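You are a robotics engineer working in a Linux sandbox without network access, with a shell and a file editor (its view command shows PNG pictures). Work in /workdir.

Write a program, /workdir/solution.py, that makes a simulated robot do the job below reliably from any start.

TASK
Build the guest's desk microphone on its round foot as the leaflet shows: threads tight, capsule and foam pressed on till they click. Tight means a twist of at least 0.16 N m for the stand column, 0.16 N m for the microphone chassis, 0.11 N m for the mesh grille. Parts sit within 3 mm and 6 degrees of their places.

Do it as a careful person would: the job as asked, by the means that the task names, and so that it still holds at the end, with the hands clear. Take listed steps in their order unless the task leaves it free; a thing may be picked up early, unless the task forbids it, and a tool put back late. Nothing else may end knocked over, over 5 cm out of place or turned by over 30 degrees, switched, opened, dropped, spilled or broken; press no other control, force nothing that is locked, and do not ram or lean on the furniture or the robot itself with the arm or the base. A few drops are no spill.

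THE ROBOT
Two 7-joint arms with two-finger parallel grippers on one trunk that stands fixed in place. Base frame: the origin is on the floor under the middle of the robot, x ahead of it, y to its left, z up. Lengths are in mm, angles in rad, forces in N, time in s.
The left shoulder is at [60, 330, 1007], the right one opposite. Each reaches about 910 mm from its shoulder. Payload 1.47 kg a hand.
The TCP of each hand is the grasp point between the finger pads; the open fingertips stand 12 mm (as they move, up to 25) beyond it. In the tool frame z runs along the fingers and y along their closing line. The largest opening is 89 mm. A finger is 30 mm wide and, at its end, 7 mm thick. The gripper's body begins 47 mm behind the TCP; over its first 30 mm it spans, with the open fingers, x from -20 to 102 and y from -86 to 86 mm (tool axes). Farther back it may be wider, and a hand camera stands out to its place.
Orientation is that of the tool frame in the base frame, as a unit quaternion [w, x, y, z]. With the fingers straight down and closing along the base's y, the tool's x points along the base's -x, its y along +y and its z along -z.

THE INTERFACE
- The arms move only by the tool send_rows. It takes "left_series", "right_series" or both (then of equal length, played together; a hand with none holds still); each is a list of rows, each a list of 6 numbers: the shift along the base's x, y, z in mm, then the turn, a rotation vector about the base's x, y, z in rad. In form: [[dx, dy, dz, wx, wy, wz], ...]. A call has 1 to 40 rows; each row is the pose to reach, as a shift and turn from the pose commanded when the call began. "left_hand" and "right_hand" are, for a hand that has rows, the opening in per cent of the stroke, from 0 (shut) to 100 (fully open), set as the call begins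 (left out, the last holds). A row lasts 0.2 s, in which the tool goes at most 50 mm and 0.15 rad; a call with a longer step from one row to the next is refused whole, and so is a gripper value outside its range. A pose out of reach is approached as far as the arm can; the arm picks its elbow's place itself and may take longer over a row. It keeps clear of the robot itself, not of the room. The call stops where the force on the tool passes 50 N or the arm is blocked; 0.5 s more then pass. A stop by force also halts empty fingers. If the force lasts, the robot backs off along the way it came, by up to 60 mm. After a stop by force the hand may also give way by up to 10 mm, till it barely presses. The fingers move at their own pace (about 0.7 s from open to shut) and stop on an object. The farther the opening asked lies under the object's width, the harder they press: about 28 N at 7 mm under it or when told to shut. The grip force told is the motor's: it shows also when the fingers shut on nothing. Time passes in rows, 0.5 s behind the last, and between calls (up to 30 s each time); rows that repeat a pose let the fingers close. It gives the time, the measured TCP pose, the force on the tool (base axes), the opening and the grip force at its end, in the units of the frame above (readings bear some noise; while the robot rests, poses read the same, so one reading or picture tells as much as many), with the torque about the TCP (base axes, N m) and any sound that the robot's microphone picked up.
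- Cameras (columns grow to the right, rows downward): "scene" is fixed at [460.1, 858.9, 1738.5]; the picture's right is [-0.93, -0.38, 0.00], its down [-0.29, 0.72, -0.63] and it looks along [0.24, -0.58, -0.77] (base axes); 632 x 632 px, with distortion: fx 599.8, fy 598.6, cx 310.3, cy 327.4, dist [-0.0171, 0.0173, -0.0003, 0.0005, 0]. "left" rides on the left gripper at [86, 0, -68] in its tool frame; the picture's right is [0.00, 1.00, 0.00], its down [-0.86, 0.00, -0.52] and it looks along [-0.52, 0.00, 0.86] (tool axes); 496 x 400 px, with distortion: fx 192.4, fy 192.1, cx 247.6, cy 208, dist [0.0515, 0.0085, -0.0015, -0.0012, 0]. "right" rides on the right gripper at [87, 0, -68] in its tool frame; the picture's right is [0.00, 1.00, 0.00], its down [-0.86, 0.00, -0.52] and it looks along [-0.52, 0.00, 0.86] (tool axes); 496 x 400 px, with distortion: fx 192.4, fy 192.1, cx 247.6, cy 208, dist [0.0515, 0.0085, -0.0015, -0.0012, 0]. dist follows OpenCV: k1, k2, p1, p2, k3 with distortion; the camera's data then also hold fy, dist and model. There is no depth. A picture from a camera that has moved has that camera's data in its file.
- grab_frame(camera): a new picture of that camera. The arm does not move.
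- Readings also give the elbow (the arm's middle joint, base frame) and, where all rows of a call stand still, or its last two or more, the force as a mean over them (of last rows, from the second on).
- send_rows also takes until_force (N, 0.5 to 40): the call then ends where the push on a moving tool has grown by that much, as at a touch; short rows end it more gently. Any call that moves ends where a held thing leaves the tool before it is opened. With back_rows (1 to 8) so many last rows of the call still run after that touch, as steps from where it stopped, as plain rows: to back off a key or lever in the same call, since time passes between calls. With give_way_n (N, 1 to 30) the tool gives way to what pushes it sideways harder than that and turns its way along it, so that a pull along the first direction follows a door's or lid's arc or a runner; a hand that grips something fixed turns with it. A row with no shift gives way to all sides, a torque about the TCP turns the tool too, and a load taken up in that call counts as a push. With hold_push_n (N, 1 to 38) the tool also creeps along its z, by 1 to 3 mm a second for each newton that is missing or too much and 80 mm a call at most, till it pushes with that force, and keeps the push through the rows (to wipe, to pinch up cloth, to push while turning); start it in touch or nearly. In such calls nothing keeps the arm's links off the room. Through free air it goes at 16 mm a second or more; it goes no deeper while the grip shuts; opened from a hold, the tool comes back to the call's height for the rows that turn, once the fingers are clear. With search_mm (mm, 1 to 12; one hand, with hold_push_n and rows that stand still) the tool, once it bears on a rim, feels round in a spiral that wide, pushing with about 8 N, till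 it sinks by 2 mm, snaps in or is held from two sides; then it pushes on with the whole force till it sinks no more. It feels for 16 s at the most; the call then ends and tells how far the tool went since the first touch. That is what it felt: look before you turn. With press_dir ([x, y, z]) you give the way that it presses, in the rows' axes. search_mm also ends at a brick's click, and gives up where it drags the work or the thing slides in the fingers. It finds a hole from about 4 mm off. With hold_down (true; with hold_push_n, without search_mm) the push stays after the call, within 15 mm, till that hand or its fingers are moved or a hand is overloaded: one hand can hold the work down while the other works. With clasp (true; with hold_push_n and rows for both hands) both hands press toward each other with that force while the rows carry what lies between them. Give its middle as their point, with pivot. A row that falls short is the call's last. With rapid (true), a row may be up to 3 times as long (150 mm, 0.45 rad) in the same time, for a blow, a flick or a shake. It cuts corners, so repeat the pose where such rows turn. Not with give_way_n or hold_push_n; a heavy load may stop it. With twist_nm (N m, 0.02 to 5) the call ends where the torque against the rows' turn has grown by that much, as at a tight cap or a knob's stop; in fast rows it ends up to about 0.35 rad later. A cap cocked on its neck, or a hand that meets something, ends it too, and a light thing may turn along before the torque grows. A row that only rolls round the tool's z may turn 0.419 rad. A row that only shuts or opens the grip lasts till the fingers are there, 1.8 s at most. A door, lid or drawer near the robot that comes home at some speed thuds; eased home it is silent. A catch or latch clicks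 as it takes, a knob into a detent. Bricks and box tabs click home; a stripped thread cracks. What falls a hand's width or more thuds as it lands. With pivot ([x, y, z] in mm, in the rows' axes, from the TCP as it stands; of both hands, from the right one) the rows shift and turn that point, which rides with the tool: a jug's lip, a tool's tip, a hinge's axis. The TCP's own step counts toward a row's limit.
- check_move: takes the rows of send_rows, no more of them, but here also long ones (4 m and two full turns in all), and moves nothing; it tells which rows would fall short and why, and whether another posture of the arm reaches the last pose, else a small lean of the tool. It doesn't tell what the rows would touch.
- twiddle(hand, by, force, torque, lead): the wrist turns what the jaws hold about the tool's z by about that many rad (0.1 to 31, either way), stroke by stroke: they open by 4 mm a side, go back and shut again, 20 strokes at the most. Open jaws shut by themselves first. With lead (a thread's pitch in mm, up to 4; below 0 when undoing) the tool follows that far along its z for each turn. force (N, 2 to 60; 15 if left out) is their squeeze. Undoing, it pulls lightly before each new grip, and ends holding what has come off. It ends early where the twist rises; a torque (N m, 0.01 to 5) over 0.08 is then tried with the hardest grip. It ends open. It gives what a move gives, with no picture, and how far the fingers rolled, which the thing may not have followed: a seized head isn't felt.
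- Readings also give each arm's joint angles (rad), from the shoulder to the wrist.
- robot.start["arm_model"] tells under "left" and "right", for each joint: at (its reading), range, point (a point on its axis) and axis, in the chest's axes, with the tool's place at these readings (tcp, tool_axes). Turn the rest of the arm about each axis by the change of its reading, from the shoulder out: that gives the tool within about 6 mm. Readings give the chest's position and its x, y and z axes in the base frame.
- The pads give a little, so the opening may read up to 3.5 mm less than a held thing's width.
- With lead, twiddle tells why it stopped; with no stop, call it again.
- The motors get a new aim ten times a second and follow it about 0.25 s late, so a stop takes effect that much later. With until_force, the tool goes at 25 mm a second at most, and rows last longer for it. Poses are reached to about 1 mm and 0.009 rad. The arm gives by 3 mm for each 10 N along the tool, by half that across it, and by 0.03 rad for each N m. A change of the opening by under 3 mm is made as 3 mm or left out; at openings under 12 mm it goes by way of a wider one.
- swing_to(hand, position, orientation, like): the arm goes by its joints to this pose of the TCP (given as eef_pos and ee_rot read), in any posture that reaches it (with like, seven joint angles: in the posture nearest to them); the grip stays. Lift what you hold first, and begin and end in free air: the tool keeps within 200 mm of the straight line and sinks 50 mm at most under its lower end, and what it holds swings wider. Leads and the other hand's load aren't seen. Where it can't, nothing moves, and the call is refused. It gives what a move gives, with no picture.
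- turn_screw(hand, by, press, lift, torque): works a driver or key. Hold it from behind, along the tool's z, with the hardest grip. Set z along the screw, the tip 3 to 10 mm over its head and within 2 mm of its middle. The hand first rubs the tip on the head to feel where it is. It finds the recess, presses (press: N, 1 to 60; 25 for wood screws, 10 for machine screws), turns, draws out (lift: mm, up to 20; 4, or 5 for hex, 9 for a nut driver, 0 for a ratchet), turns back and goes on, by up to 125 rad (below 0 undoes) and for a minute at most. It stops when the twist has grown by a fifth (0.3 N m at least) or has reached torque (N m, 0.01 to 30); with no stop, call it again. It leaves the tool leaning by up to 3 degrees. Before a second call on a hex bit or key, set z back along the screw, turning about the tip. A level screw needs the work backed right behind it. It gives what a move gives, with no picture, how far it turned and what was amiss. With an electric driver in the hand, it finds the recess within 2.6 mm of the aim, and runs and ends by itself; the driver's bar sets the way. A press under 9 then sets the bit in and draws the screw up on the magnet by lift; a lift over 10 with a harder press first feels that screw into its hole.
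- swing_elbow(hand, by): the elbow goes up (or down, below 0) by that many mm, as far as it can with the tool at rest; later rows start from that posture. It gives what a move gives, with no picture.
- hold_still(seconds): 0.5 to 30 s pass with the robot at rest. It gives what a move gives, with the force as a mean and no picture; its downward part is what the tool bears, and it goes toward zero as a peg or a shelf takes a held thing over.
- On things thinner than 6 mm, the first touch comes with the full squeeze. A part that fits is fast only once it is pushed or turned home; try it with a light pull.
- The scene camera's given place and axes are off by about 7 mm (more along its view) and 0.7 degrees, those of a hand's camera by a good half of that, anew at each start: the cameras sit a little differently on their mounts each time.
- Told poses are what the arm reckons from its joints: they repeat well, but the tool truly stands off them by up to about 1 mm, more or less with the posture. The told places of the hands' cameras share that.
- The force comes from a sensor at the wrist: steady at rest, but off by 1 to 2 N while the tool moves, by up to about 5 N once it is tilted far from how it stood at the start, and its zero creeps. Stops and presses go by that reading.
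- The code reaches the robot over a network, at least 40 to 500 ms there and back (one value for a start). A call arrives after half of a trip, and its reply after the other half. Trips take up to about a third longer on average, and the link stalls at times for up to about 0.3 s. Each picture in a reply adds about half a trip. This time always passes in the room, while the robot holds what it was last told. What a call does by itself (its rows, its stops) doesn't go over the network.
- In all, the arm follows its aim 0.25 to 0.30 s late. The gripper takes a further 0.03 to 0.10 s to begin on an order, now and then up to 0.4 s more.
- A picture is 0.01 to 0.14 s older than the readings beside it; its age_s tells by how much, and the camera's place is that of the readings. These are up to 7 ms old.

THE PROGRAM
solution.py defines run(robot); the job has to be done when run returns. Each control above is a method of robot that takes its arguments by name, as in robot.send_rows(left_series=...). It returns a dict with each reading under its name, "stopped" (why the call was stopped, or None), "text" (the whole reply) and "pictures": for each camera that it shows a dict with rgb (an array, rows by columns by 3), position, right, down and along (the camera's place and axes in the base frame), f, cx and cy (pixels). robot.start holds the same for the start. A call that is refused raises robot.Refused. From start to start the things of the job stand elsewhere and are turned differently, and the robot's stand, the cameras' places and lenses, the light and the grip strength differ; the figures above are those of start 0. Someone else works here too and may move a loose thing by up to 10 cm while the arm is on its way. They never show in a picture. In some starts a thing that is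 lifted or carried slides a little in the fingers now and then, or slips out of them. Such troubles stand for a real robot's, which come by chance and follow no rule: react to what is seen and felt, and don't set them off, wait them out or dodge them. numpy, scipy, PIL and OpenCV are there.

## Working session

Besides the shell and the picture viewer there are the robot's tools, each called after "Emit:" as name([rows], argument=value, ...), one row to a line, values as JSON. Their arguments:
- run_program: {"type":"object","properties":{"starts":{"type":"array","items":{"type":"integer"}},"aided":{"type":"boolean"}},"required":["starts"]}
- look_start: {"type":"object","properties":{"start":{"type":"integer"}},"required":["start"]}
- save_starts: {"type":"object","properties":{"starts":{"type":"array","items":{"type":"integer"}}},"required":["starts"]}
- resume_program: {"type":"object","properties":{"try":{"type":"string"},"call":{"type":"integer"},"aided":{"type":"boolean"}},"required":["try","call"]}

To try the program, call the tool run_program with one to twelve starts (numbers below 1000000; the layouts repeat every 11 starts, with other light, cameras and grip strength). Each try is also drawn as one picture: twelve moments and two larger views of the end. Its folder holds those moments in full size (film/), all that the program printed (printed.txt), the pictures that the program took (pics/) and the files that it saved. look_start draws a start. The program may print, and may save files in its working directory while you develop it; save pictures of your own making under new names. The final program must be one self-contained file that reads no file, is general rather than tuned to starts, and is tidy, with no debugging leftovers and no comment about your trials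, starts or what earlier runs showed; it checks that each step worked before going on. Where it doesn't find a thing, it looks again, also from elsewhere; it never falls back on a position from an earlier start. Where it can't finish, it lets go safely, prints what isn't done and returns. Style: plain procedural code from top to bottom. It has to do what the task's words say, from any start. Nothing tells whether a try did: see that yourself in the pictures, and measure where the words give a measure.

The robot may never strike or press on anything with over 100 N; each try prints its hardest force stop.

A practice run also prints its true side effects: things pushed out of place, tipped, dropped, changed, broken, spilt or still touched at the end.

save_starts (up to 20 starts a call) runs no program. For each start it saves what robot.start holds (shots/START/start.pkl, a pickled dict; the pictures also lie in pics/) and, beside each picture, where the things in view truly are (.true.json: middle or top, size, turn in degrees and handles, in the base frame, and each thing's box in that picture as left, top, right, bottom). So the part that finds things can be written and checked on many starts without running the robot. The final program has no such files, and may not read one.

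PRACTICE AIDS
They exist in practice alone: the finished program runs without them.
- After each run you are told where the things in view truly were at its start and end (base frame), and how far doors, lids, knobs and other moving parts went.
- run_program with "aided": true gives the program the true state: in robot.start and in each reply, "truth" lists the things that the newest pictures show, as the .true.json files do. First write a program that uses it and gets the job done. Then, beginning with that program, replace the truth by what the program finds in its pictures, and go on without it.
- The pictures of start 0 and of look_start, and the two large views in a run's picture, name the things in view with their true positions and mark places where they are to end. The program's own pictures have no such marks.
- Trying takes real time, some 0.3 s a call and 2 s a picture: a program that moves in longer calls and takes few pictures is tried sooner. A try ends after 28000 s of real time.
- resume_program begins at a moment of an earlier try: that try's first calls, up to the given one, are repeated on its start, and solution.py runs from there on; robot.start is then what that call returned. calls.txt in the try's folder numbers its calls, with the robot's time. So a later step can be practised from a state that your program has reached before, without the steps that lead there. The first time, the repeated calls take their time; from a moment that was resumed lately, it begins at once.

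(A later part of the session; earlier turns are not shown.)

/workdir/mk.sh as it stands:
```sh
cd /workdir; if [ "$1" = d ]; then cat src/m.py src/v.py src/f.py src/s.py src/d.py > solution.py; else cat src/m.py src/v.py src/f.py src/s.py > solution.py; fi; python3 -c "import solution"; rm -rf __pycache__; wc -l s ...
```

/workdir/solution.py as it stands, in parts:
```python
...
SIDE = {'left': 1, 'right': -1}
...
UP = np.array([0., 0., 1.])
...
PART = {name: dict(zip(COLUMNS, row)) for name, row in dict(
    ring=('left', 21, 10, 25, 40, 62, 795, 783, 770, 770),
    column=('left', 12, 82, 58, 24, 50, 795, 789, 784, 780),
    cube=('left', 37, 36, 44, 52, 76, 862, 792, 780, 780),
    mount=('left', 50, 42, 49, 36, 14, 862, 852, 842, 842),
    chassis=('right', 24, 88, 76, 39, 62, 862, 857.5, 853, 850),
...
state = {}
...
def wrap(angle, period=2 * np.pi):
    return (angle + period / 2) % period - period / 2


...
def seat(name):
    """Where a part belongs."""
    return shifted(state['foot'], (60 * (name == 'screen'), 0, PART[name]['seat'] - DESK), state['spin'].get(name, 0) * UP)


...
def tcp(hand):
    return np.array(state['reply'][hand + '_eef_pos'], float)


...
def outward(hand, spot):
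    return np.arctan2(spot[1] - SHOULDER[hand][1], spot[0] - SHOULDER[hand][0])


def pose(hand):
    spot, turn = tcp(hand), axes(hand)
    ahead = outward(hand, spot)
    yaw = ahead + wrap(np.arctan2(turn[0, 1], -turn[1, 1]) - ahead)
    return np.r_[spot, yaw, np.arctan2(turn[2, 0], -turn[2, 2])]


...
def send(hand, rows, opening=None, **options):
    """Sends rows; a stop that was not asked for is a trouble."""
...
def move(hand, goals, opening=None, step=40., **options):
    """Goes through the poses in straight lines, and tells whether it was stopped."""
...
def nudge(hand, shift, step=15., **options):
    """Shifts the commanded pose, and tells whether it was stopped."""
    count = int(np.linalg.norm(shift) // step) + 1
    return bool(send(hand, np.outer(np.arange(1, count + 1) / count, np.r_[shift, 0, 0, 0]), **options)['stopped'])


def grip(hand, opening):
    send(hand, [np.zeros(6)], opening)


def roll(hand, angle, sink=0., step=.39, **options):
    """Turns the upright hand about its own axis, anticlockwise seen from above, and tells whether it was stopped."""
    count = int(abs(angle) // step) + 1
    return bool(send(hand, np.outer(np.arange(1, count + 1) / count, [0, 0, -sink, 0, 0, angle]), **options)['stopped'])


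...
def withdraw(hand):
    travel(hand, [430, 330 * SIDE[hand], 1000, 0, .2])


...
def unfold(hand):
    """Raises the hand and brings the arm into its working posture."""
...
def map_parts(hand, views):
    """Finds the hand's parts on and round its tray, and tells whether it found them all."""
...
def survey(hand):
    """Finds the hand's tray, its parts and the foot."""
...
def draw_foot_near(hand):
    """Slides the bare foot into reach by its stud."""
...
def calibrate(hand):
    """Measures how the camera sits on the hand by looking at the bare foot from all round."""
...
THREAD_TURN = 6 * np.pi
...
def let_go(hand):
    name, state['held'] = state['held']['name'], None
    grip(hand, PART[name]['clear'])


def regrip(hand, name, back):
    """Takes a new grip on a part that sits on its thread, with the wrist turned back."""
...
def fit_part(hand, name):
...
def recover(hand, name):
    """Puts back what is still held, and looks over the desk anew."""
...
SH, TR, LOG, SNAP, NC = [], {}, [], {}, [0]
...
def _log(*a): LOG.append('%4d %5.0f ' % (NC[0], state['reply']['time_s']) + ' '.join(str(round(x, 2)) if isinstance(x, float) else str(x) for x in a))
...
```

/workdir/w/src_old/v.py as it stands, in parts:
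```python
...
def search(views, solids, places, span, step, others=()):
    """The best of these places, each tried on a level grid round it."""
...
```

```bash
cd /workdir; for s in 35 37; do d=runs/021_start$s; echo == $d; python3 - <<EOF
import re
L=open('$d/log.txt').read().split('\n')
last={}
for l in L:
    for m in re.finditer(r'<(column) (\S+) (\S+) z(\d+) y(\S+) t',l):
        if last.get(m[1])!=m[5]:
            print(l.split()[0]+':'+m[5],end=' '); last[m[1]]=m[5]
print()
EOF
grep -nE "=====|seated|lowered" $d/log.txt | cut -c1-150; done
```

```text
== runs/021_start35
64:-85 72:-82 81:-173 85:-89 89:-5 93:80 97:-48 104:-49 105:-51 106:-53 107:-54 108:-56 109:-58 110:-60 111:-62 112:-63 113:-65 114:-66 115:-68 116:-70 117:-72 118:-73 119:-75 120:-77 121:-79 122:-80 123:-82 124:-84 125:-85 126:-87 127:-89 128:-90 129:-93 130:-94 131:-96 132:-97 133:-99 134:-101 135:-102 136:-104 137:-106 138:-108 139:-109 140:-111 141:-113 142:-114 143:-115 144:-116 153:-114 154:-112 155:-111 156:-109 157:-107 158:-106 159:-104 160:-102 161:-100 162:-99 163:-97 164:-95 165:-94 166:-92 167:-90 168:-88 169:-87 170:-85 171:-83 172:-81 173:-80 174:-81 175:-83 176:-85 177:-86 178:-88 179:-90 180:-91 181:-93 182:-95 183:-96 184:-99 185:-100 186:-102 187:-104 188:-105 189:-107 190:-109 191:-110 192:-112 193:-113 194:-114 294:-115 318:-116 319:-117 320:-118 321:-119 323:-120 325:-121 328:-122 329:-123 330:-124 332:-126 336:-127 337:-129 340:-130 343:-131 351:-130 359:-129 386:-130 393:-131 541:-130 
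54:  42    79 ===== ring
75:  60   130 lowered [-0.5 -0.4  0.6] <ring 0 0 z770 y-80 t2> False
79:  63   132 seated 23 [-0.1 -0.  59.7] <ring 0 0 z770 y-80 t0> False
80:  63   132 ===== column
100:  80   158 lowered [-0.4 -0.3  4.6] <column 0 0 z784 y-82 t0> False
222: 198   279 seated 27 [-0.7 -0.  39.2] <column 0 0 z780 y-114 t0> False
223: 198   279 ===== mount
241: 213   311 lowered [ 0.6 -0.5 -2. ] <mount 1 -1 z841 y-87 t1> False
245: 216   313 seated 31 [-1.1  3.1 47.5] <mount 1 -1 z842 y-87 t0> False
247: 217   317 ===== chassis
300: 267   376 lowered [-0.1  1.2  5.2] <chassis 1 0 z854 y-72 t0> False
435: 398   514 seated 37 [ 0.3  1.5 36.6] <chassis 0 0 z850 y-115 t0> False
436: 398   514 ===== sleeve
454: 413   541 lowered [0.3 0.1 0.2] <sleeve 0 1 z870 y-95 t0> False
458: 416   543 seated 41 [ 0.4 -0.  53.9] <sleeve 0 1 z870 y-95 t0> False
459: 416   543 ===== grille
477: 431   569 lowered [ 0.3 -0.3  2.3] <grille 0 0 z937 y16 t0> False
591: 541   686 seated 45 [-1.5 -0.  32.1] <grille 0 0 z934 y-15 t0> False
== runs/021_start37
69:-89 77:-88 87:180 92:-95 96:-11 100:74 105:-54 113:-56 114:-57 115:-59 116:-61 117:-63 118:-64 119:-66 120:-68 121:-69 122:-71 123:-73 124:-74 125:-76 126:-78 127:-80 128:-82 129:-83 130:-85 131:-87 132:-88 133:-90 134:-92 135:-93 136:-95 137:-97 138:-99 139:-101 140:-102 141:-104 142:-106 143:-107 144:-109 145:-111 146:-112 147:-114 148:-116 149:-118 150:-119 151:-121 152:-122 153:-124 155:-125 158:-126 160:-125 161:-123 162:-122 163:-120 164:-118 165:-116 166:-115 167:-113 168:-111 169:-109 170:-108 171:-106 172:-104 173:-103 174:-101 175:-99 176:-97 177:-96 178:-94 179:-92 180:-90 181:-89 182:-87 183:-85 184:-87 185:-89 186:-90 187:-92 188:-94 189:-95 190:-97 191:-99 192:-100 193:-102 194:-104 195:-106 196:-107 197:-109 198:-111 199:-112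 200:-114 201:-116 202:-117 203:-119 204:-121 205:-122 206:-124 207:-125 209:-126 246:-125 297:-126 298:-127 299:-128 301:-129 304:-130 305:-131 307:-132 309:-133 311:-134 312:-135 316:-136 320:-137 326:-136 331:-135 365:-136 369:-137 372:-138 539:-137 
61:  49   100 ===== ring
80:  65   156 lowered [-0.  -0.3  0.5] <ring 0 0 z770 y-31 t0> False
84:  68   159 seated 22 [-0.2 -0.  58.7] <ring 0 0 z770 y-31 t0> False
85:  68   159 ===== column
104:  84   186 lowered [-0.  -0.3  6.2] <column 0 0 z784 y-88 t0> False
235: 211   336 seated 26 [ 0.4 -0.  43.6] <column 0 0 z780 y-126 t0> False
236: 211   336 ===== mount
253: 225   365 lowered [ 0.4 -0.7 -1. ] <mount 1 0 z842 y-86 t0> False
257: 228   368 seated 30 [-0.7  3.6 49.5] <mount 1 0 z842 y-86 t0> False
259: 229   374 ===== chassis
278: 245   403 lowered [-0.3  0.1  3.7] <chassis 0 0 z854 y-72 t0> False
411: 374   560 seated 34 [ 0.5  1.2 33.8] <chassis 0 0 z850 y-110 t0> False
412: 374   560 ===== sleeve
430: 389   590 lowered [-0.1  0.2  0.5] <sleeve 0 0 z870 y-88 t0> False
434: 392   593 seated 38 [ 0.8  0.  54.6] <sleeve 0 0 z870 y-88 t0> False
435: 392   593 ===== grille
457: 411   627 lowered [0.1 0.3 2.2] <grille 0 0 z937 y-73 t0> False
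589: 539   780 seated 44 [-1.  -0.  43.8] <grille 0 0 z934 y-104 t0> False
```

```bash
cd /workdir; cat > w/col.py <<'EOF'
import re,sys,glob
for d in sorted(glob.glob('/workdir/runs/%s*'%sys.argv[1])):
    L=open(d+'/log.txt').read().split('\n')
    def y(l,n):
        m=re.search(r'<%s \S+ \S+ z\d+ y(\S+) t'%n,l); return int(m[1]) if m else None
    def at(k,n,last=True):
        v=[y(l,n) for l in L if re.match(r' *\d+ +\d+ %s'%k,l) and y(l,n) is not None]
        return v[-1] if v else None
    w=lambda a,b: None if a is None or b is None else (a-b+180)%360-180
    c0,c1,c2=at('lowered','column'),at('seated','column'),at('end','column')
    m1,m2=at('seated','mount'),at('end','mount')
    h0,h1,h2=at('lowered','chassis'),at('seated','chassis'),at('end','chassis')
    g0,g2=at('lowered','grille'),at('end','grille')
    F=[re.search(r'F \[(.*?)\] (\S+)',l).groups() for l in L if 'screw_down' in l and '<column' in l and '<chassis' not in l][-2:-1]
    print(d[-7:],'col direct',w(c0,c1),'end',w(c0,c2),'mount drag',w(m1,m2),'end',m2,'chassis',w(h0,h1),w(h0,h2),'grille',w(g0,g2),F)
EOF
python3 w/col.py 019; python3 w/col.py 017; python3 w/col.py 021
```

```text
start34 col direct 9 end 16 mount drag 10 end -97 chassis 24 25 grille 17 [('-0.7 -1.3 -0.2', '0.32')]
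start35 col direct 13 end -62 mount drag -72 end -14 chassis 18 -57 grille -58 [('-1.7  2.8  0.1', '0.29')]
start36 col direct 13 end 14 mount drag 4 end -90 chassis 19 20 grille 17 [('-0.2  3.5  0.7', '0.22')]
start37 col direct 38 end 40 mount drag 4 end -89 chassis 19 19 grille None [('-0.5 -0.1 -5.8', '0.26')]
start38 col direct 21 end 20 mount drag 1 end -87 chassis 17 17 grille 13 [('-3.1  3.1  2.3', '0.3')]
start39 col direct 8 end 8 mount drag 0 end -88 chassis None None grille None [(' 0.  -0.7 -0.1', '0.28')]
start40 col direct 19 end 25 mount drag 9 end -97 chassis 23 25 grille 15 [('-3.1  2.8  1.7', '0.25')]
start41 col direct 9 end 15 mount drag 8 end -96 chassis 23 23 grille None [(' 0.  -0.6 -0.2', '0.26')]
start42 col direct 10 end 13 mount drag 4 end -89 chassis 21 21 grille None [('-0.1  0.4  0.2', '0.3')]
start43 col direct 16 end 21 mount drag 7 end -92 chassis 22 23 grille 14 [(' 0.  -0.4 -0.1', '0.25')]
start44 col direct 9 end 14 mount drag 9 end -95 chassis 24 24 grille 16 [('-0.6  0.1 -0.7', '0.28')]
start24 col direct 20 end 10 mount drag -7 end -81 chassis 22 11 grille 7 [('-0.8 -0.2  0.3', '0.25')]
start27 col direct 13 end 17 mount drag 9 end -97 chassis 30 30 grille 16 [(' 1.  -0.7 -0.3', '0.25')]
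start33 col direct 17 end 22 mount drag 11 end -98 chassis 31 32 grille 24 [('-0.4  0.2  0.2', '0.24')]
start35 col direct 32 end 48 mount drag 21 end -108 chassis 43 44 grille 31 [('-0.3 -0.9  3.6', '0.3')]
start36 col direct 0 end 1 mount drag None end -94 chassis 0 0 grille None [('-1.4  0.2  5.2', '0.34')]
start37 col direct 38 end 49 mount drag 18 end -104 chassis 38 41 grille 31 [('-1.  -0.5  4.1', '0.3')]
start38 col direct 0 end 0 mount drag None end -88 chassis 1 1 grille None [('-1.   1.9  4.8', '0.39')]
```

```bash
cd /workdir
cat > w/x5.py <<'EOF'
def bear(hand, zero, push):
    for _ in range(4):
        miss = push - (state['reply'][hand + '_ft_force'][2] - zero)
        if abs(miss) < 2: break
        nudge(hand, -miss / 2.5 * UP)
CFG = {}
def screw_down(hand, name):
    ahead = outward(hand, seat(name)[1])
    if abs(pose(hand)[4]) > .03:
        _log('NOTE pitched'); let_go(hand); move(hand, np.r_[seat(name)[1][:2], PART[name]['touch'] + PART[name]['grip'], pose(hand)[3], 0]); regrip(hand, name, 0)
    def room(needed):
        if pose(hand)[3] - needed < ahead - 2.6:
            regrip(hand, name, np.pi if name == 'chassis' else ahead + 2.2 - pose(hand)[3])
        return pose(hand)[3] - ahead + 2.6
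    below = dict(column='foot', chassis='column', grille='chassis')[name]
    rel = lambda: TR[below]['yaw'] - TR[name]['yaw']
    r0, b0, m0 = rel(), TR[below]['yaw'], TR[dict(column='ring', chassis='mount', grille='sleeve')[name]]['yaw']
    left = THREAD_TURN - .25
    while left > .05:
        stroke = min(left, room(min(left, 1)))
        roll(hand, -stroke, .2 * stroke); left -= stroke
    room(2)
    grip(hand, PART[name]['held'] + 10); [grip(hand, None) for _ in range(2)]; fz = state['reply'][hand + '_ft_force'][2]
    grip(hand, 0); bear(hand, fz, 4 if name == 'column' else 8)
    lim = .25 if name == 'column' else .42
    felt = [0.] * 8; o = []
    st = lambda: '%d:%d' % (wrap(rel() - r0, 360), 100 * state['reply'][hand + '_torque'][2])
    ex = lambda: '(%d,%d)' % (b0 - TR[below]['yaw'], m0 - TR[dict(column='ring', chassis='mount', grille='sleeve')[name]]['yaw'])
    for k in range(50):
        roll(hand, -.08 if max(felt[-2:]) < .05 else -.03); felt.append(state['reply'][hand + '_torque'][2])
        o.append(st() + (ex() if k % 3 == 2 and name != 'column' else ''))
        if np.mean(felt[-2:]) > lim: break
    _log('NOTE', name, *o, ex(), state['reply'][hand + '_ft_force'], state['reply'][hand + '_torque'])
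    if name == 'column':
        for k in range(4):
            regrip(hand, name, ahead + 1.5 - k * .8 - pose(hand)[3]); bear(hand, fz, 4); o = []
            for j in range(3):
                if k < 2: roll(hand, -.2, step=.03)
                else:
                    t = np.arange(1, 13) / 12
                    send(hand, np.c_[2.5 * np.sin(2 * np.pi * t), 2.5 * np.sin(4 * np.pi * t), 0 * t, 0 * t, 0 * t, -.25 * t])
                o.append(st())
            _log('NOTE round', k, *o, ex(), state['reply'][hand + '_ft_force'], state['reply'][hand + '_torque'], state['reply'][hand + '_grasp_force'])
        if CFG['tw']:
            regrip(hand, name, ahead + 1 - pose(hand)[3])
            state['reply'] = state['robot'].twiddle(hand=hand, by=1., force=60, torque=.45)
            _log('NOTE twiddle', st(), ex(), [l for l in state['reply']['text'].split('\n') if not l.startswith(('time_s', 'left', 'right', 'chest'))])
    grip(hand, PART[name]['clear'])
def build():
    for hand in SIDE: unfold(hand)
    views = {'left': survey('left')}; withdraw('left'); views['right'] = survey('right')
    CFG['tw'] = int(round(TR['ring']['centre'][0])) in (534, 576)
    _log('NOTE', CFG)
    draw_foot_near('right'); calibrate('right'); withdraw('right'); calibrate('left')
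    for hand in SIDE: map_parts(hand, views[hand])
    for name in 'ring column mount chassis'.split():
        if name == 'chassis': withdraw('left')
        for _ in range(2):
            try: fit_part(PART[name]['hand'], name); state['built'].append(name); break
            except Trouble as e: _log('NOTE', e); recover(PART[name]['hand'], name)
EOF
sh mk.sh d; cat w/x5.py >> solution.py; python3 -c "import solution"; rm -rf __pycache__
```

```text
1215 solution.py
```

Emit:
run_program(starts=[34,35,36,37,38], aided=true)

```text
start 34: the program ran to its end; ended at 451 s after 308 calls; force stops 0; side effects: none; picture: runs/022_start34/film.png
truly, at the start (base frame, mm): damper ring middle [569.0, 247.0, 759.0], turned -92.0 degrees; logo cube middle [575.0, 457.0, 772.0], turned -92.0 degrees; shock mount middle [669.0, 414.0, 775.0], turned -92.0 degrees; preamp board middle [591.0, -312.0, 781.0], turned -91.0 degrees; body sleeve middle [591.0, -212.0, 786.0], turned -91.0 degrees; pop screen middle [683.0, 236.0, 868.0], turned -92.0 degrees; stand column middle [572.0, 352.0, 795.0], turned -92.0 degrees; microphone chassis middle [593.0, -112.0, 798.0], turned -91.0 degrees; microphone capsule middle [693.0, -114.0, 769.0], turned -91.0 degrees; mesh grille middle [691.0, -214.0, 779.0], turned -91.0 degrees; foam windscreen middle [690.0, -314.0, 781.0], turned -91.0 degrees; stand parts tray middle [627.0, 355.0, 762.0], turned -92.0 degrees; microphone parts tray middle [641.0, -213.0, 758.0], turned -91.0 degrees; round stand foot middle [670.0, 50.0, 772.0], turned -90.0 degrees; guest boom swivel middle [804.0, 221.0, 847.0], turned to -0.0 degrees (shut 0.0, open 40.0); host boom swivel middle [814.0, -137.0, 847.0],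 turned to -0.0 degrees (shut 0.0, open 40.0)
truly, at the end (base frame, mm): damper ring middle [584.0, 50.0, 775.0], turned -31.0 degrees; logo cube middle [575.0, 457.0, 772.0], turned -92.0 degrees; shock mount middle [585.0, 51.0, 863.0], turned -94.0 degrees; preamp board middle [591.0, -312.0, 781.0], turned -91.0 degrees; body sleeve middle [591.0, -212.0, 786.0], turned -91.0 degrees; pop screen middle [683.0, 237.0, 868.0], turned -92.0 degrees; stand column middle [584.0, 51.0, 821.0], turned -140.0 degrees; microphone chassis middle [584.0, 51.0, 894.0], turned -110.0 degrees; microphone capsule middle [693.0, -114.0, 769.0], turned -91.0 degrees; mesh grille middle [691.0, -214.0, 779.0], turned -91.0 degrees; foam windscreen middle [690.0, -314.0, 781.0], turned -91.0 degrees; round stand foot middle [584.0, 51.0, 772.0], turned -91.0 degrees; guest boom swivel middle [804.0, 221.0, 847.0], turned to -0.0 degrees (shut 0.0, open 40.0); stand parts tray middle [627.0, 355.0, 762.0], turned -92.0 degrees; host boom swivel middle [814.0, -137.0, 847.0], turned to -0.0 degrees (shut 0.0, open 40.0); index card middle [830.0, 50.0, 750.0], its own corners [[789.0, 111.0, 750.0], [795.0, -15.0, 750.0], [871.0, -11.0, 750.0], [865.0, 115.0, 750.0]], 100% lying open
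truly, parts that move: guest boom swivel turns from 0 (shut) to 40 (open) degrees: -0 at the start, -0 to -0 on the way, -0 at the end; host boom swivel turns from 0 (shut) to 40 (open) degrees: -0 at the start, -0 to -0 on the way, -0 at the end; guest fader slides from 0 (shut) to 60 (open) mm: 60 at the start, 60 to 60 on the way, 60 at the end; guest mute button slides from 0 (shut) to 2 (open) mm: -0 at the start, -0 to -0 on the way, -0 at the end; guest gain knob turns from 0 (shut) to 270 (open) degrees: 135 at the start, 135 to 135 on the way, 135 at the end; host fader slides from 0 (shut) to 60 (open) mm: 60 at the start, 60 to 60 on the way, 60 at the end
The microphone is built.

start 35: the program ran to its end; ended at 422 s after 268 calls; force stops 0; side effects: none; picture: runs/022_start35/film.png
truly, at the start (base frame, mm): damper ring middle [534.0, 164.0, 759.0], turned -85.0 degrees; logo cube middle [516.0, 373.0, 772.0], turned -85.0 degrees; shock mount middle [614.0, 341.0, 775.0], turned -85.0 degrees; preamp board middle [524.0, -373.0, 781.0], turned -94.0 degrees; body sleeve middle [530.0, -274.0, 786.0], turned -94.0 degrees; pop screen middle [649.0, 166.0, 868.0], turned -85.0 degrees; stand column middle [525.0, 269.0, 795.0], turned -85.0 degrees; microphone chassis middle [538.0, -174.0, 798.0], turned -94.0 degrees; microphone capsule middle [638.0, -182.0, 769.0], turned -94.0 degrees; mesh grille middle [630.0, -281.0, 779.0], turned -94.0 degrees; foam windscreen middle [622.0, -381.0, 781.0], turned -94.0 degrees; microphone parts tray middle [580.0, -277.0, 758.0], turned -94.0 degrees; stand parts tray middle [579.0, 278.0, 762.0], turned -85.0 degrees; host boom swivel middle [764.0, -187.0, 847.0], turned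 to -0.0 degrees (shut 0.0, open 40.0); binder clip middle [760.0, -290.0, 758.0], turned -70.0 degrees; guest boom swivel middle [754.0, 171.0, 847.0], turned to -0.0 degrees (shut 0.0, open 40.0)
truly, at the end (base frame, mm): damper ring middle [621.0, 0.0, 775.0], turned -27.0 degrees; logo cube middle [516.0, 373.0, 772.0], turned -85.0 degrees; shock mount middle [621.0, -1.0, 863.0], turned -109.0 degrees; preamp board middle [524.0, -373.0, 781.0], turned -94.0 degrees; body sleeve middle [530.0, -274.0, 786.0], turned -94.0 degrees; pop screen middle [649.0, 167.0, 868.0], turned -85.0 degrees; stand column middle [621.0, 0.0, 821.0], turned -135.0 degrees; microphone chassis middle [621.0, 0.0, 894.0], turned -116.0 degrees; microphone capsule middle [638.0, -182.0, 769.0], turned -94.0 degrees; mesh grille middle [630.0, -281.0, 779.0], turned -94.0 degrees; foam windscreen middle [622.0, -381.0, 781.0], turned -94.0 degrees; round stand foot middle [621.0, 0.0, 772.0], turned -91.0 degrees; guest boom swivel middle [754.0, 171.0, 847.0], turned to -0.0 degrees (shut 0.0, open 40.0); host boom swivel middle [764.0, -187.0, 847.0], turned to -0.0 degrees (shut 0.0, open 40.0); index card middle [780.0, 0.0, 750.0], its own corners [[739.0, 61.0, 750.0], [745.0, -66.0, 750.0], [821.0, -62.0, 750.0], [815.0, 65.0, 750.0]], 100% lying open; stand parts tray middle [579.0, 278.0, 762.0], turned -85.0 degrees
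truly, parts that move: host boom swivel turns from 0 (shut) to 40 (open) degrees: -0 at the start, -0 to -0 on the way, -0 at the end; guest boom swivel turns from 0 (shut) to 40 (open) degrees: -0 at the start, -0 to -0 on the way, -0 at the end; dial turns from 0 (shut) to 355 (open) degrees: 0 at the start, 0 to 0 on the way, 0 at the end; guest fader slides from 0 (shut) to 60 (open) mm: 60 at the start, 60 to 60 on the way, 60 at the end; guest mute button slides from 0 (shut) to 2 (open) mm: -0 at the start, -0 to -0 on the way, -0 at the end
The microphone is built.

start 36: the program ran to its end; ended at 475 s after 286 calls; force stops 0; side effects: none; picture: runs/022_start36/film.png
truly, at the start (base frame, mm): damper ring middle [576.0, 193.0, 759.0], turned -94.0 degrees; logo cube middle [592.0, 402.0, 772.0], turned -94.0 degrees; shock mount middle [684.0, 355.0, 775.0], turned -94.0 degrees; preamp board middle [579.0, -397.0, 781.0], turned -84.0 degrees; body sleeve middle [566.0, -298.0, 786.0], turned -84.0 degrees; pop screen middle [690.0, 177.0, 868.0], turned -94.0 degrees; stand column middle [584.0, 298.0, 795.0], turned -94.0 degrees; microphone chassis middle [556.0, -198.0, 798.0], turned -84.0 degrees; microphone capsule middle [655.0, -188.0, 769.0], turned -84.0 degrees; mesh grille middle [666.0, -287.0, 779.0], turned -84.0 degrees; foam windscreen middle [676.0, -386.0, 781.0], turned -84.0 degrees; music fader middle [580.0, -735.0, 788.0], slid to 0.0 (shut 0.0, open 60.0); stand parts tray middle [639.0, 298.0, 762.0], turned -94.0 degrees; guest fader middle [640.0, -635.0, 788.0], slid to 60.0 (shut 0.0, open 60.0); round stand foot middle [670.0, 0.0, 772.0], turned -90.0 degrees; host fader middle [640.0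, -685.0, 788.0], slid to 60.0 (shut 0.0, open 60.0)
truly, at the end (base frame, mm): damper ring middle [616.0, -1.0, 775.0], turned -37.0 degrees; logo cube middle [592.0, 402.0, 772.0], turned -94.0 degrees; shock mount middle [616.0, -2.0, 863.0], turned -105.0 degrees; body sleeve middle [566.0, -298.0, 786.0], turned -84.0 degrees; pop screen middle [690.0, 177.0, 868.0], turned -94.0 degrees; stand column middle [617.0, -1.0, 821.0], turned -142.0 degrees; microphone chassis middle [617.0, -1.0, 894.0], turned -111.0 degrees; microphone capsule middle [655.0, -188.0, 769.0], turned -84.0 degrees; mesh grille middle [666.0, -287.0, 779.0], turned -84.0 degrees; round stand foot middle [617.0, -1.0, 772.0], turned -91.0 degrees; guest boom swivel middle [804.0, 171.0, 847.0], turned to -0.0 degrees (shut 0.0, open 40.0); host boom swivel middle [814.0, -187.0, 847.0], turned to -0.0 degrees (shut 0.0, open 40.0); index card middle [830.0, 0.0, 750.0], its own corners [[789.0, 61.0, 750.0], [795.0, -65.0, 750.0], [871.0, -61.0, 750.0], [865.0, 65.0, 750.0]], 100% lying open; stand parts tray middle [639.0, 298.0, 762.0], turned -94.0 degrees; microphone parts tray middle [616.0, -292.0, 758.0], turned -84.0 degrees; sticky notes middle [830.0, 285.0, 755.0], turned -84.0 degrees
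truly, parts that move: music fader slides from 0 (shut) to 60 (open) mm: 0 at the start, 0 to 0 on the way, 0 at the end; guest fader slides from 0 (shut) to 60 (open) mm: 60 at the start, 60 to 60 on the way, 60 at the end; host fader slides from 0 (shut) to 60 (open) mm: 60 at the start, 60 to 60 on the way, 60 at the end; dial turns from 0 (shut) to 355 (open) degrees: 0 at the start, 0 to 0 on the way, 0 at the end; guest boom swivel turns from 0 (shut) to 40 (open) degrees: -0 at the start, -0 to -0 on the way, -0 at the end; guest mute button slides from 0 (shut) to 2 (open) mm: -0 at the start, -0 to -0 on the way, -0 at the end; host boom swivel turns from 0 (shut) to 40 (open) degrees: -0 at the start, -0 to -0 on the way, -0 at the end; guest gain knob turns from 0 (shut) to 270 (open) degrees: 135 at the start, 135 to 135 on the way, 135 at the end
The microphone is built.

start 37: the program ran to its end; ended at 466 s after 273 calls; force stops 0; side effects: none; picture: runs/022_start37/film.png
truly, at the start (base frame, mm): damper ring middle [635.0, 113.0, 759.0], turned -89.0 degrees; logo cube middle [633.0, 323.0, 772.0], turned -89.0 degrees; shock mount middle [728.0, 284.0, 775.0], turned -89.0 degrees; preamp board middle [611.0, -454.0, 781.0], turned -88.0 degrees; body sleeve middle [606.0, -354.0, 786.0], turned -88.0 degrees; pop screen middle [750.0, 107.0, 868.0], turned -89.0 degrees; stand column middle [634.0, 218.0, 795.0], turned -89.0 degrees; microphone chassis middle [603.0, -254.0, 798.0], turned -88.0 degrees; microphone capsule middle [703.0, -251.0, 769.0], turned -88.0 degrees; mesh grille middle [706.0, -351.0, 779.0], turned -88.0 degrees; foam windscreen middle [709.0, -451.0, 781.0], turned -88.0 degrees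; stand parts tray middle [689.0, 224.0, 762.0], turned -89.0 degrees; round stand foot middle [720.0, -50.0, 772.0], turned -90.0 degrees
truly, at the end (base frame, mm): damper ring middle [627.0, -48.0, 775.0], turned -60.0 degrees; logo cube middle [633.0, 323.0, 772.0], turned -89.0 degrees; shock mount middle [627.0, -47.0, 863.0], turned -106.0 degrees; preamp board middle [611.0, -454.0, 781.0], turned -88.0 degrees; body sleeve middle [606.0, -354.0, 786.0], turned -88.0 degrees; pop screen middle [750.0, 103.0, 868.0], turned -89.0 degrees; stand column middle [627.0, -47.0, 821.0], turned -140.0 degrees; microphone chassis middle [627.0, -47.0, 894.0], turned -112.0 degrees; microphone capsule middle [703.0, -251.0, 769.0], turned -88.0 degrees; round stand foot middle [627.0, -47.0, 772.0], turned -90.0 degrees; guest boom swivel middle [854.0, 121.0, 847.0], turned to -0.0 degrees (shut 0.0, open 40.0); host boom swivel middle [864.0, -237.0, 847.0], turned to -0.0 degrees (shut 0.0, open 40.0); index card middle [880.0, -50.0, 750.0], its own corners [[839.0, 11.0, 750.0], [845.0, -116.0, 750.0], [921.0, -112.0, 750.0], [915.0, 15.0, 750.0]], 100% lying open; stand parts tray middle [689.0, 224.0, 762.0], turned -89.0 degrees; microphone parts tray middle [656.0, -352.0, 758.0], turned -88.0 degrees; binder clip middle [860.0, -340.0, 758.0], turned -70.0 degrees
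truly, parts that move: dial turns from 0 (shut) to 355 (open) degrees: 0 at the start, 0 to 0 on the way, 0 at the end; host boom swivel turns from 0 (shut) to 40 (open) degrees: -0 at the start, -0 to -0 on the way, -0 at the end; guest boom swivel turns from 0 (shut) to 40 (open) degrees: -0 at the start, -0 to -0 on the way, -0 at the end; guest fader slides from 0 (shut) to 60 (open) mm: 60 at the start, 60 to 60 on the way, 60 at the end
The microphone is built.

start 38: the program ran to its end; ended at 385 s after 243 calls; force stops 0; side effects: none; picture: runs/022_start38/film.png
truly, at the start (base frame, mm): damper ring middle [614.0, 232.0, 759.0], turned -88.0 degrees; logo cube middle [607.0, 442.0, 772.0], turned -88.0 degrees; shock mount middle [703.0, 405.0, 775.0], turned -88.0 degrees; preamp board middle [634.0, -333.0, 781.0], turned -93.0 degrees; body sleeve middle [638.0, -233.0, 786.0], turned -93.0 degrees; pop screen middle [729.0, 229.0, 868.0], turned -88.0 degrees; stand column middle [610.0, 337.0, 795.0], turned -88.0 degrees; microphone chassis middle [643.0, -134.0, 798.0], turned -93.0 degrees; microphone capsule middle [743.0, -139.0, 769.0], turned -93.0 degrees; mesh grille middle [738.0, -239.0, 779.0], turned -93.0 degrees; foam windscreen middle [732.0, -339.0, 781.0], turned -93.0 degrees; music fader middle [630.0, -685.0, 788.0], slid to 0.0 (shut 0.0, open 60.0); host fader middle [690.0, -635.0, 788.0], slid to 60.0 (shut 0.0, open 60.0); guest fader middle [690.0, -585.0, 788.0], slid to 60.0 (shut 0.0, open 60.0); host mute button middle [722.0, -635.0, 783.0], slid to -0.0 (shut 0.0, open 2.0); jingle button middle [722.0, -685.0, 783.0], slid to -0.0 (shut 0.0, open 2.0)
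truly, at the end (base frame, mm): damper ring middle [589.0, 43.0, 775.0], turned -27.0 degrees; logo cube middle [607.0, 442.0, 772.0], turned -88.0 degrees; shock mount middle [588.0, 43.0, 863.0], turned -101.0 degrees; preamp board middle [634.0, -333.0, 781.0], turned -93.0 degrees; body sleeve middle [638.0, -233.0, 786.0], turned -93.0 degrees; pop screen middle [729.0, 229.0, 868.0], turned -88.0 degrees; stand column middle [588.0, 43.0, 821.0], turned -139.0 degrees; microphone chassis middle [588.0, 43.0, 894.0], turned -107.0 degrees; microphone capsule middle [743.0, -139.0, 769.0], turned -93.0 degrees; mesh grille middle [738.0, -239.0, 779.0], turned -93.0 degrees; round stand foot middle [588.0, 43.0, 772.0], turned -91.0 degrees; stand parts tray middle [665.0, 344.0, 762.0], turned -88.0 degrees; guest boom swivel middle [854.0, 221.0, 847.0], turned to -0.0 degrees (shut 0.0, open 40.0); host boom swivel middle [864.0, -137.0, 847.0], turned to -0.0 degrees (shut 0.0, open 40.0); index card middle [880.0, 50.0, 750.0], its own corners [[839.0, 111.0, 750.0], [845.0, -15.0, 750.0], [921.0, -11.0, 750.0], [915.0, 115.0, 750.0]], 100% lying open; microphone parts tray middle [688.0, -236.0, 758.0], turned -93.0 degrees
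truly, parts that move: music fader slides from 0 (shut) to 60 (open) mm: 0 at the start, 0 to 0 on the way, 0 at the end; host fader slides from 0 (shut) to 60 (open) mm: 60 at the start, 60 to 60 on the way, 60 at the end; guest fader slides from 0 (shut) to 60 (open) mm: 60 at the start, 60 to 60 on the way, 60 at the end; host mute button slides from 0 (shut) to 2 (open) mm: -0 at the start, -0 to -0 on the way, -0 at the end; jingle button slides from 0 (shut) to 2 (open) mm: -0 at the start, -0 to -0 on the way, -0 at the end; guest mute button slides from 0 (shut) to 2 (open) mm: -0 at the start, -0 to -0 on the way, -0 at the end; guest boom swivel turns from 0 (shut) to 40 (open) degrees: -0 at the start, -0 to -0 on the way, -0 at the end; host boom swivel turns from 0 (shut) to 40 (open) degrees: -0 at the start, -0 to -0 on the way, -0 at the end
The microphone is built.
```

```bash
cd /workdir; for d in runs/022*; do echo == $d; grep -E "NOTE|Error" $d/log.txt | cut -c12-; done
```

```text
== runs/022_start34
NOTE {'tw': False}
NOTE column -9:0 -4:2 0:3 5:1 9:3 14:6 16:5 17:5 19:9 21:10 22:13 24:18 25:22 26:23 26:22 26:27 27:28 (0,1) [-2.3, -1.0, 3.1] [-0.03, 0.1, 0.28]
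NOTE round 0 31:31 32:19 32:25 (0,2) [-0.1, 0.1, 2.6] [0.03, -0.06, 0.25] 28.1
NOTE round 1 33:23 33:36 34:25 (0,2) [0.1, -0.4, 2.7] [0.02, 0.06, 0.25] 28.0
NOTE round 2 34:35 35:28 37:21 (0,2) [-1.7, -0.7, 3.3] [0.03, 0.07, 0.21] 27.9
NOTE round 3 37:23 37:26 36:34 (1,3) [-0.5, 0.0, 2.5] [0.04, 0.02, 0.34] 28.0
NOTE chassis -10:2 -6:3 -4:4(3,3) -1:6 0:6 1:7(6,6) 3:10 5:8 6:9(6,7) 7:11 9:15 10:18(7,8) 12:17 12:22 14:22(8,9) 15:21 16:26 17:32(10,12) 18:32 18:36 20:35(11,14) 21:41 22:43 24:51(12,15) (12,15) [-0.1, -4.0, 5.9] [-0.06, 0.06, 0.51]
== runs/022_start35
NOTE {'tw': True}
NOTE column -10:2 -6:3 -1:3 3:3 8:2 13:3 17:3 22:6 23:6 25:8 26:8 28:13 29:13 31:13 31:15 31:18 32:19 32:28 32:21 32:26 32:24 32:22 32:22 32:18 32:20 33:24 33:25 33:28 (0,1) [-3.6, -0.9, 1.9] [0.04, -0.02, 0.29]
NOTE round 0 33:19 33:30 33:24 (0,1) [-6.2, 3.4, 1.7] [-0.01, 0.11, 0.24] 24.9
NOTE round 1 33:35 33:24 34:26 (0,1) [-1.2, 2.0, 3.6] [0.0, 0.04, 0.26] 25.5
NOTE round 2 35:23 34:24 35:30 (1,2) [-0.2, 0.9, 2.6] [-0.02, 0.02, 0.3] 25.0
NOTE round 3 35:28 35:22 35:21 (1,2) [-2.2, 0.3, 3.1] [0.04, -0.03, 0.21] 25.0
NOTE twiddle 35:0 (1,2) ['fingers rolled: 0.995', 'strokes: 1']
NOTE chassis -10:2 -6:3 -3:5(2,2) -3:3 -2:6 0:4(4,4) 1:5 1:5 2:7(7,7) 3:7 4:6 6:13(8,9) 7:10 8:13 9:12(10,11) 11:14 12:22 13:18(11,13) 14:19 15:23 15:23(13,15) 16:26 17:27 17:27(16,19) 17:28 19:38 20:36(17,21) 21:39 23:48 (18,22) [-2.7, -2.9, 7.5] [0.0, 0.1, 0.48]
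== runs/022_start36
NOTE {'tw': True}
NOTE column -9:2 -4:1 0:2 5:3 9:2 14:3 18:4 23:10 24:12 26:15 26:16 28:31 28:33 (0,1) [-1.3, 0.9, 3.2] [0.03, 0.03, 0.33]
NOTE round 0 29:25 31:23 31:23 (0,1) [-0.7, 0.7, 2.0] [0.05, -0.01, 0.23] 25.1
NOTE round 1 32:20 32:24 33:23 (0,1) [-3.1, 3.0, 4.2] [-0.01, 0.03, 0.23] 24.6
NOTE round 2 33:26 33:32 33:22 (1,2) [-0.2, -0.2, 3.2] [-0.03, 0.03, 0.22] 24.4
NOTE round 3 33:23 34:22 35:26 (1,2) [-3.6, -1.0, 2.9] [-0.01, -0.03, 0.26] 24.9
NOTE twiddle 35:-1 (1,2) ['fingers rolled: 0.995', 'strokes: 1']
NOTE it slipped out of the fingers
NOTE chassis -9:3 -4:3 0:6(1,2) 0:4 1:5 3:7(3,4) 3:4 4:7 5:8(6,7) 6:8 6:9 8:11(8,9) 10:13 11:18 12:14(9,11) 14:18 14:22 15:18(11,13) 15:19 16:22 17:30(13,16) 19:28 19:35 21:38(14,18) 21:39 22:54 (15,19) [1.2, 0.7, 6.6] [-0.17, 0.15, 0.54]
== runs/022_start37
NOTE {'tw': False}
NOTE column -8:4 -4:2 0:4 5:5 7:8 8:10 10:11 12:11 13:16 15:18 16:24 17:18 18:16 20:15 20:18 20:24 22:22 23:24 24:22 25:23 25:33 (0,1) [0.0, 0.0, 2.4] [0.03, 0.02, 0.33]
NOTE round 0 25:31 26:28 26:37 (0,2) [0.4, -0.2, 0.0] [-0.03, 0.01, 0.37] 28.4
NOTE round 1 29:27 31:24 32:28 (0,2) [2.3, 0.5, 2.5] [-0.03, 0.06, 0.29] 28.5
NOTE round 2 36:23 36:28 36:42 (0,2) [0.3, -0.3, 2.4] [0.03, 0.03, 0.42] 27.7
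NOTE round 3 36:28 37:35 37:23 (0,3) [-2.3, 1.7, 3.9] [0.02, 0.01, 0.23] 28.0
NOTE chassis -9:3 -6:5 -4:6(1,0) -4:6 -3:6 -1:7(3,3) 0:7 1:8 2:9(5,5) 4:7 6:9 6:9(6,7) 6:16 8:17 8:18(9,9) 10:15 12:20 13:19(9,11) 14:21 15:28 16:25(11,13) 17:27 18:30 18:32(14,16) 20:34 20:34 20:36(16,19) 22:40 22:48 (17,20) [-2.7, -2.6, 6.7] [-0.11, 0.02, 0.48]
== runs/022_start38
NOTE {'tw': False}
NOTE column -9:2 -4:3 0:2 5:2 9:5 11:6 13:5 14:8 16:8 18:9 19:12 20:19 21:20 23:16 25:22 25:30 (0,1) [-2.7, 2.6, 2.7] [-0.07, 0.0, 0.3]
NOTE round 0 34:28 36:20 39:41 (0,2) [-5.8, 2.2, 5.3] [0.01, -0.01, 0.41] 28.1
NOTE round 1 39:32 39:30 39:25 (0,2) [-2.0, 3.4, 0.3] [-0.01, 0.0, 0.25] 28.3
NOTE round 2 39:35 39:30 40:28 (0,2) [0.2, 2.4, 3.0] [-0.07, 0.04, 0.28] 28.4
NOTE round 3 40:28 41:35 41:32 (0,2) [-2.8, -0.2, 2.9] [-0.08, -0.1, 0.32] 28.5
NOTE chassis -9:-3 -5:2 -1:2(1,1) 2:4 6:9 8:11(3,3) 9:11 11:11 12:11(4,5) 13:16 13:14 14:17(7,8) 15:20 16:15 17:26(9,10) 18:28 20:27 20:31(10,12) 21:45 23:44 (10,13) [-2.4, -2.0, 6.8] [-0.11, 0.23, 0.44]
```

```bash
cd /workdir; python3 - <<'EOF'
s=open('w/x5.py').read()
s=s.replace("bear(hand, fz, 4 if name == 'column' else 8)","bear(hand, fz, CFG['p'] if name == 'column' else CFG['q'])")
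s=s.replace("for _ in range(4):\n        miss","for _ in range(6):\n        miss")
a=s.index("    if name == 'column':\n        for k in range(4)"); b=s.index("    grip(hand, PART[name]['clear'])\ndef build")
s=s[:a]+'''    if name == 'column':
        for k, p in enumerate((CFG['p'], CFG['p'])):
            regrip(hand, name, ahead + 1.5 - k * .8 - pose(hand)[3]); bear(hand, fz, p); o = []
            for j in range(3):
                roll(hand, -.2, step=.03)
                o.append(st())
            _log('NOTE round', k, *o, ex(), state['reply'][hand + '_ft_force'], state['reply'][hand + '_torque'], tcp(hand))
            bear(hand, fz, 0)
'''+s[b:]
s=s.replace("CFG['tw'] = int(round(TR['ring']['centre'][0])) in (534, 576)","CFG['p'], CFG['q'] = {569: (14, 3), 534: (18, 3), 576: (14, 8), 635: (0, 0), 614: (8, 0)}[int(round(TR['ring']['centre'][0]))]")
open('w/x6.py','w').write(s)
EOF
sh mk.sh d; cat w/x6.py >> solution.py; python3 -c "import solution"; rm -rf __pycache__
```

```text
1215 solution.py
```

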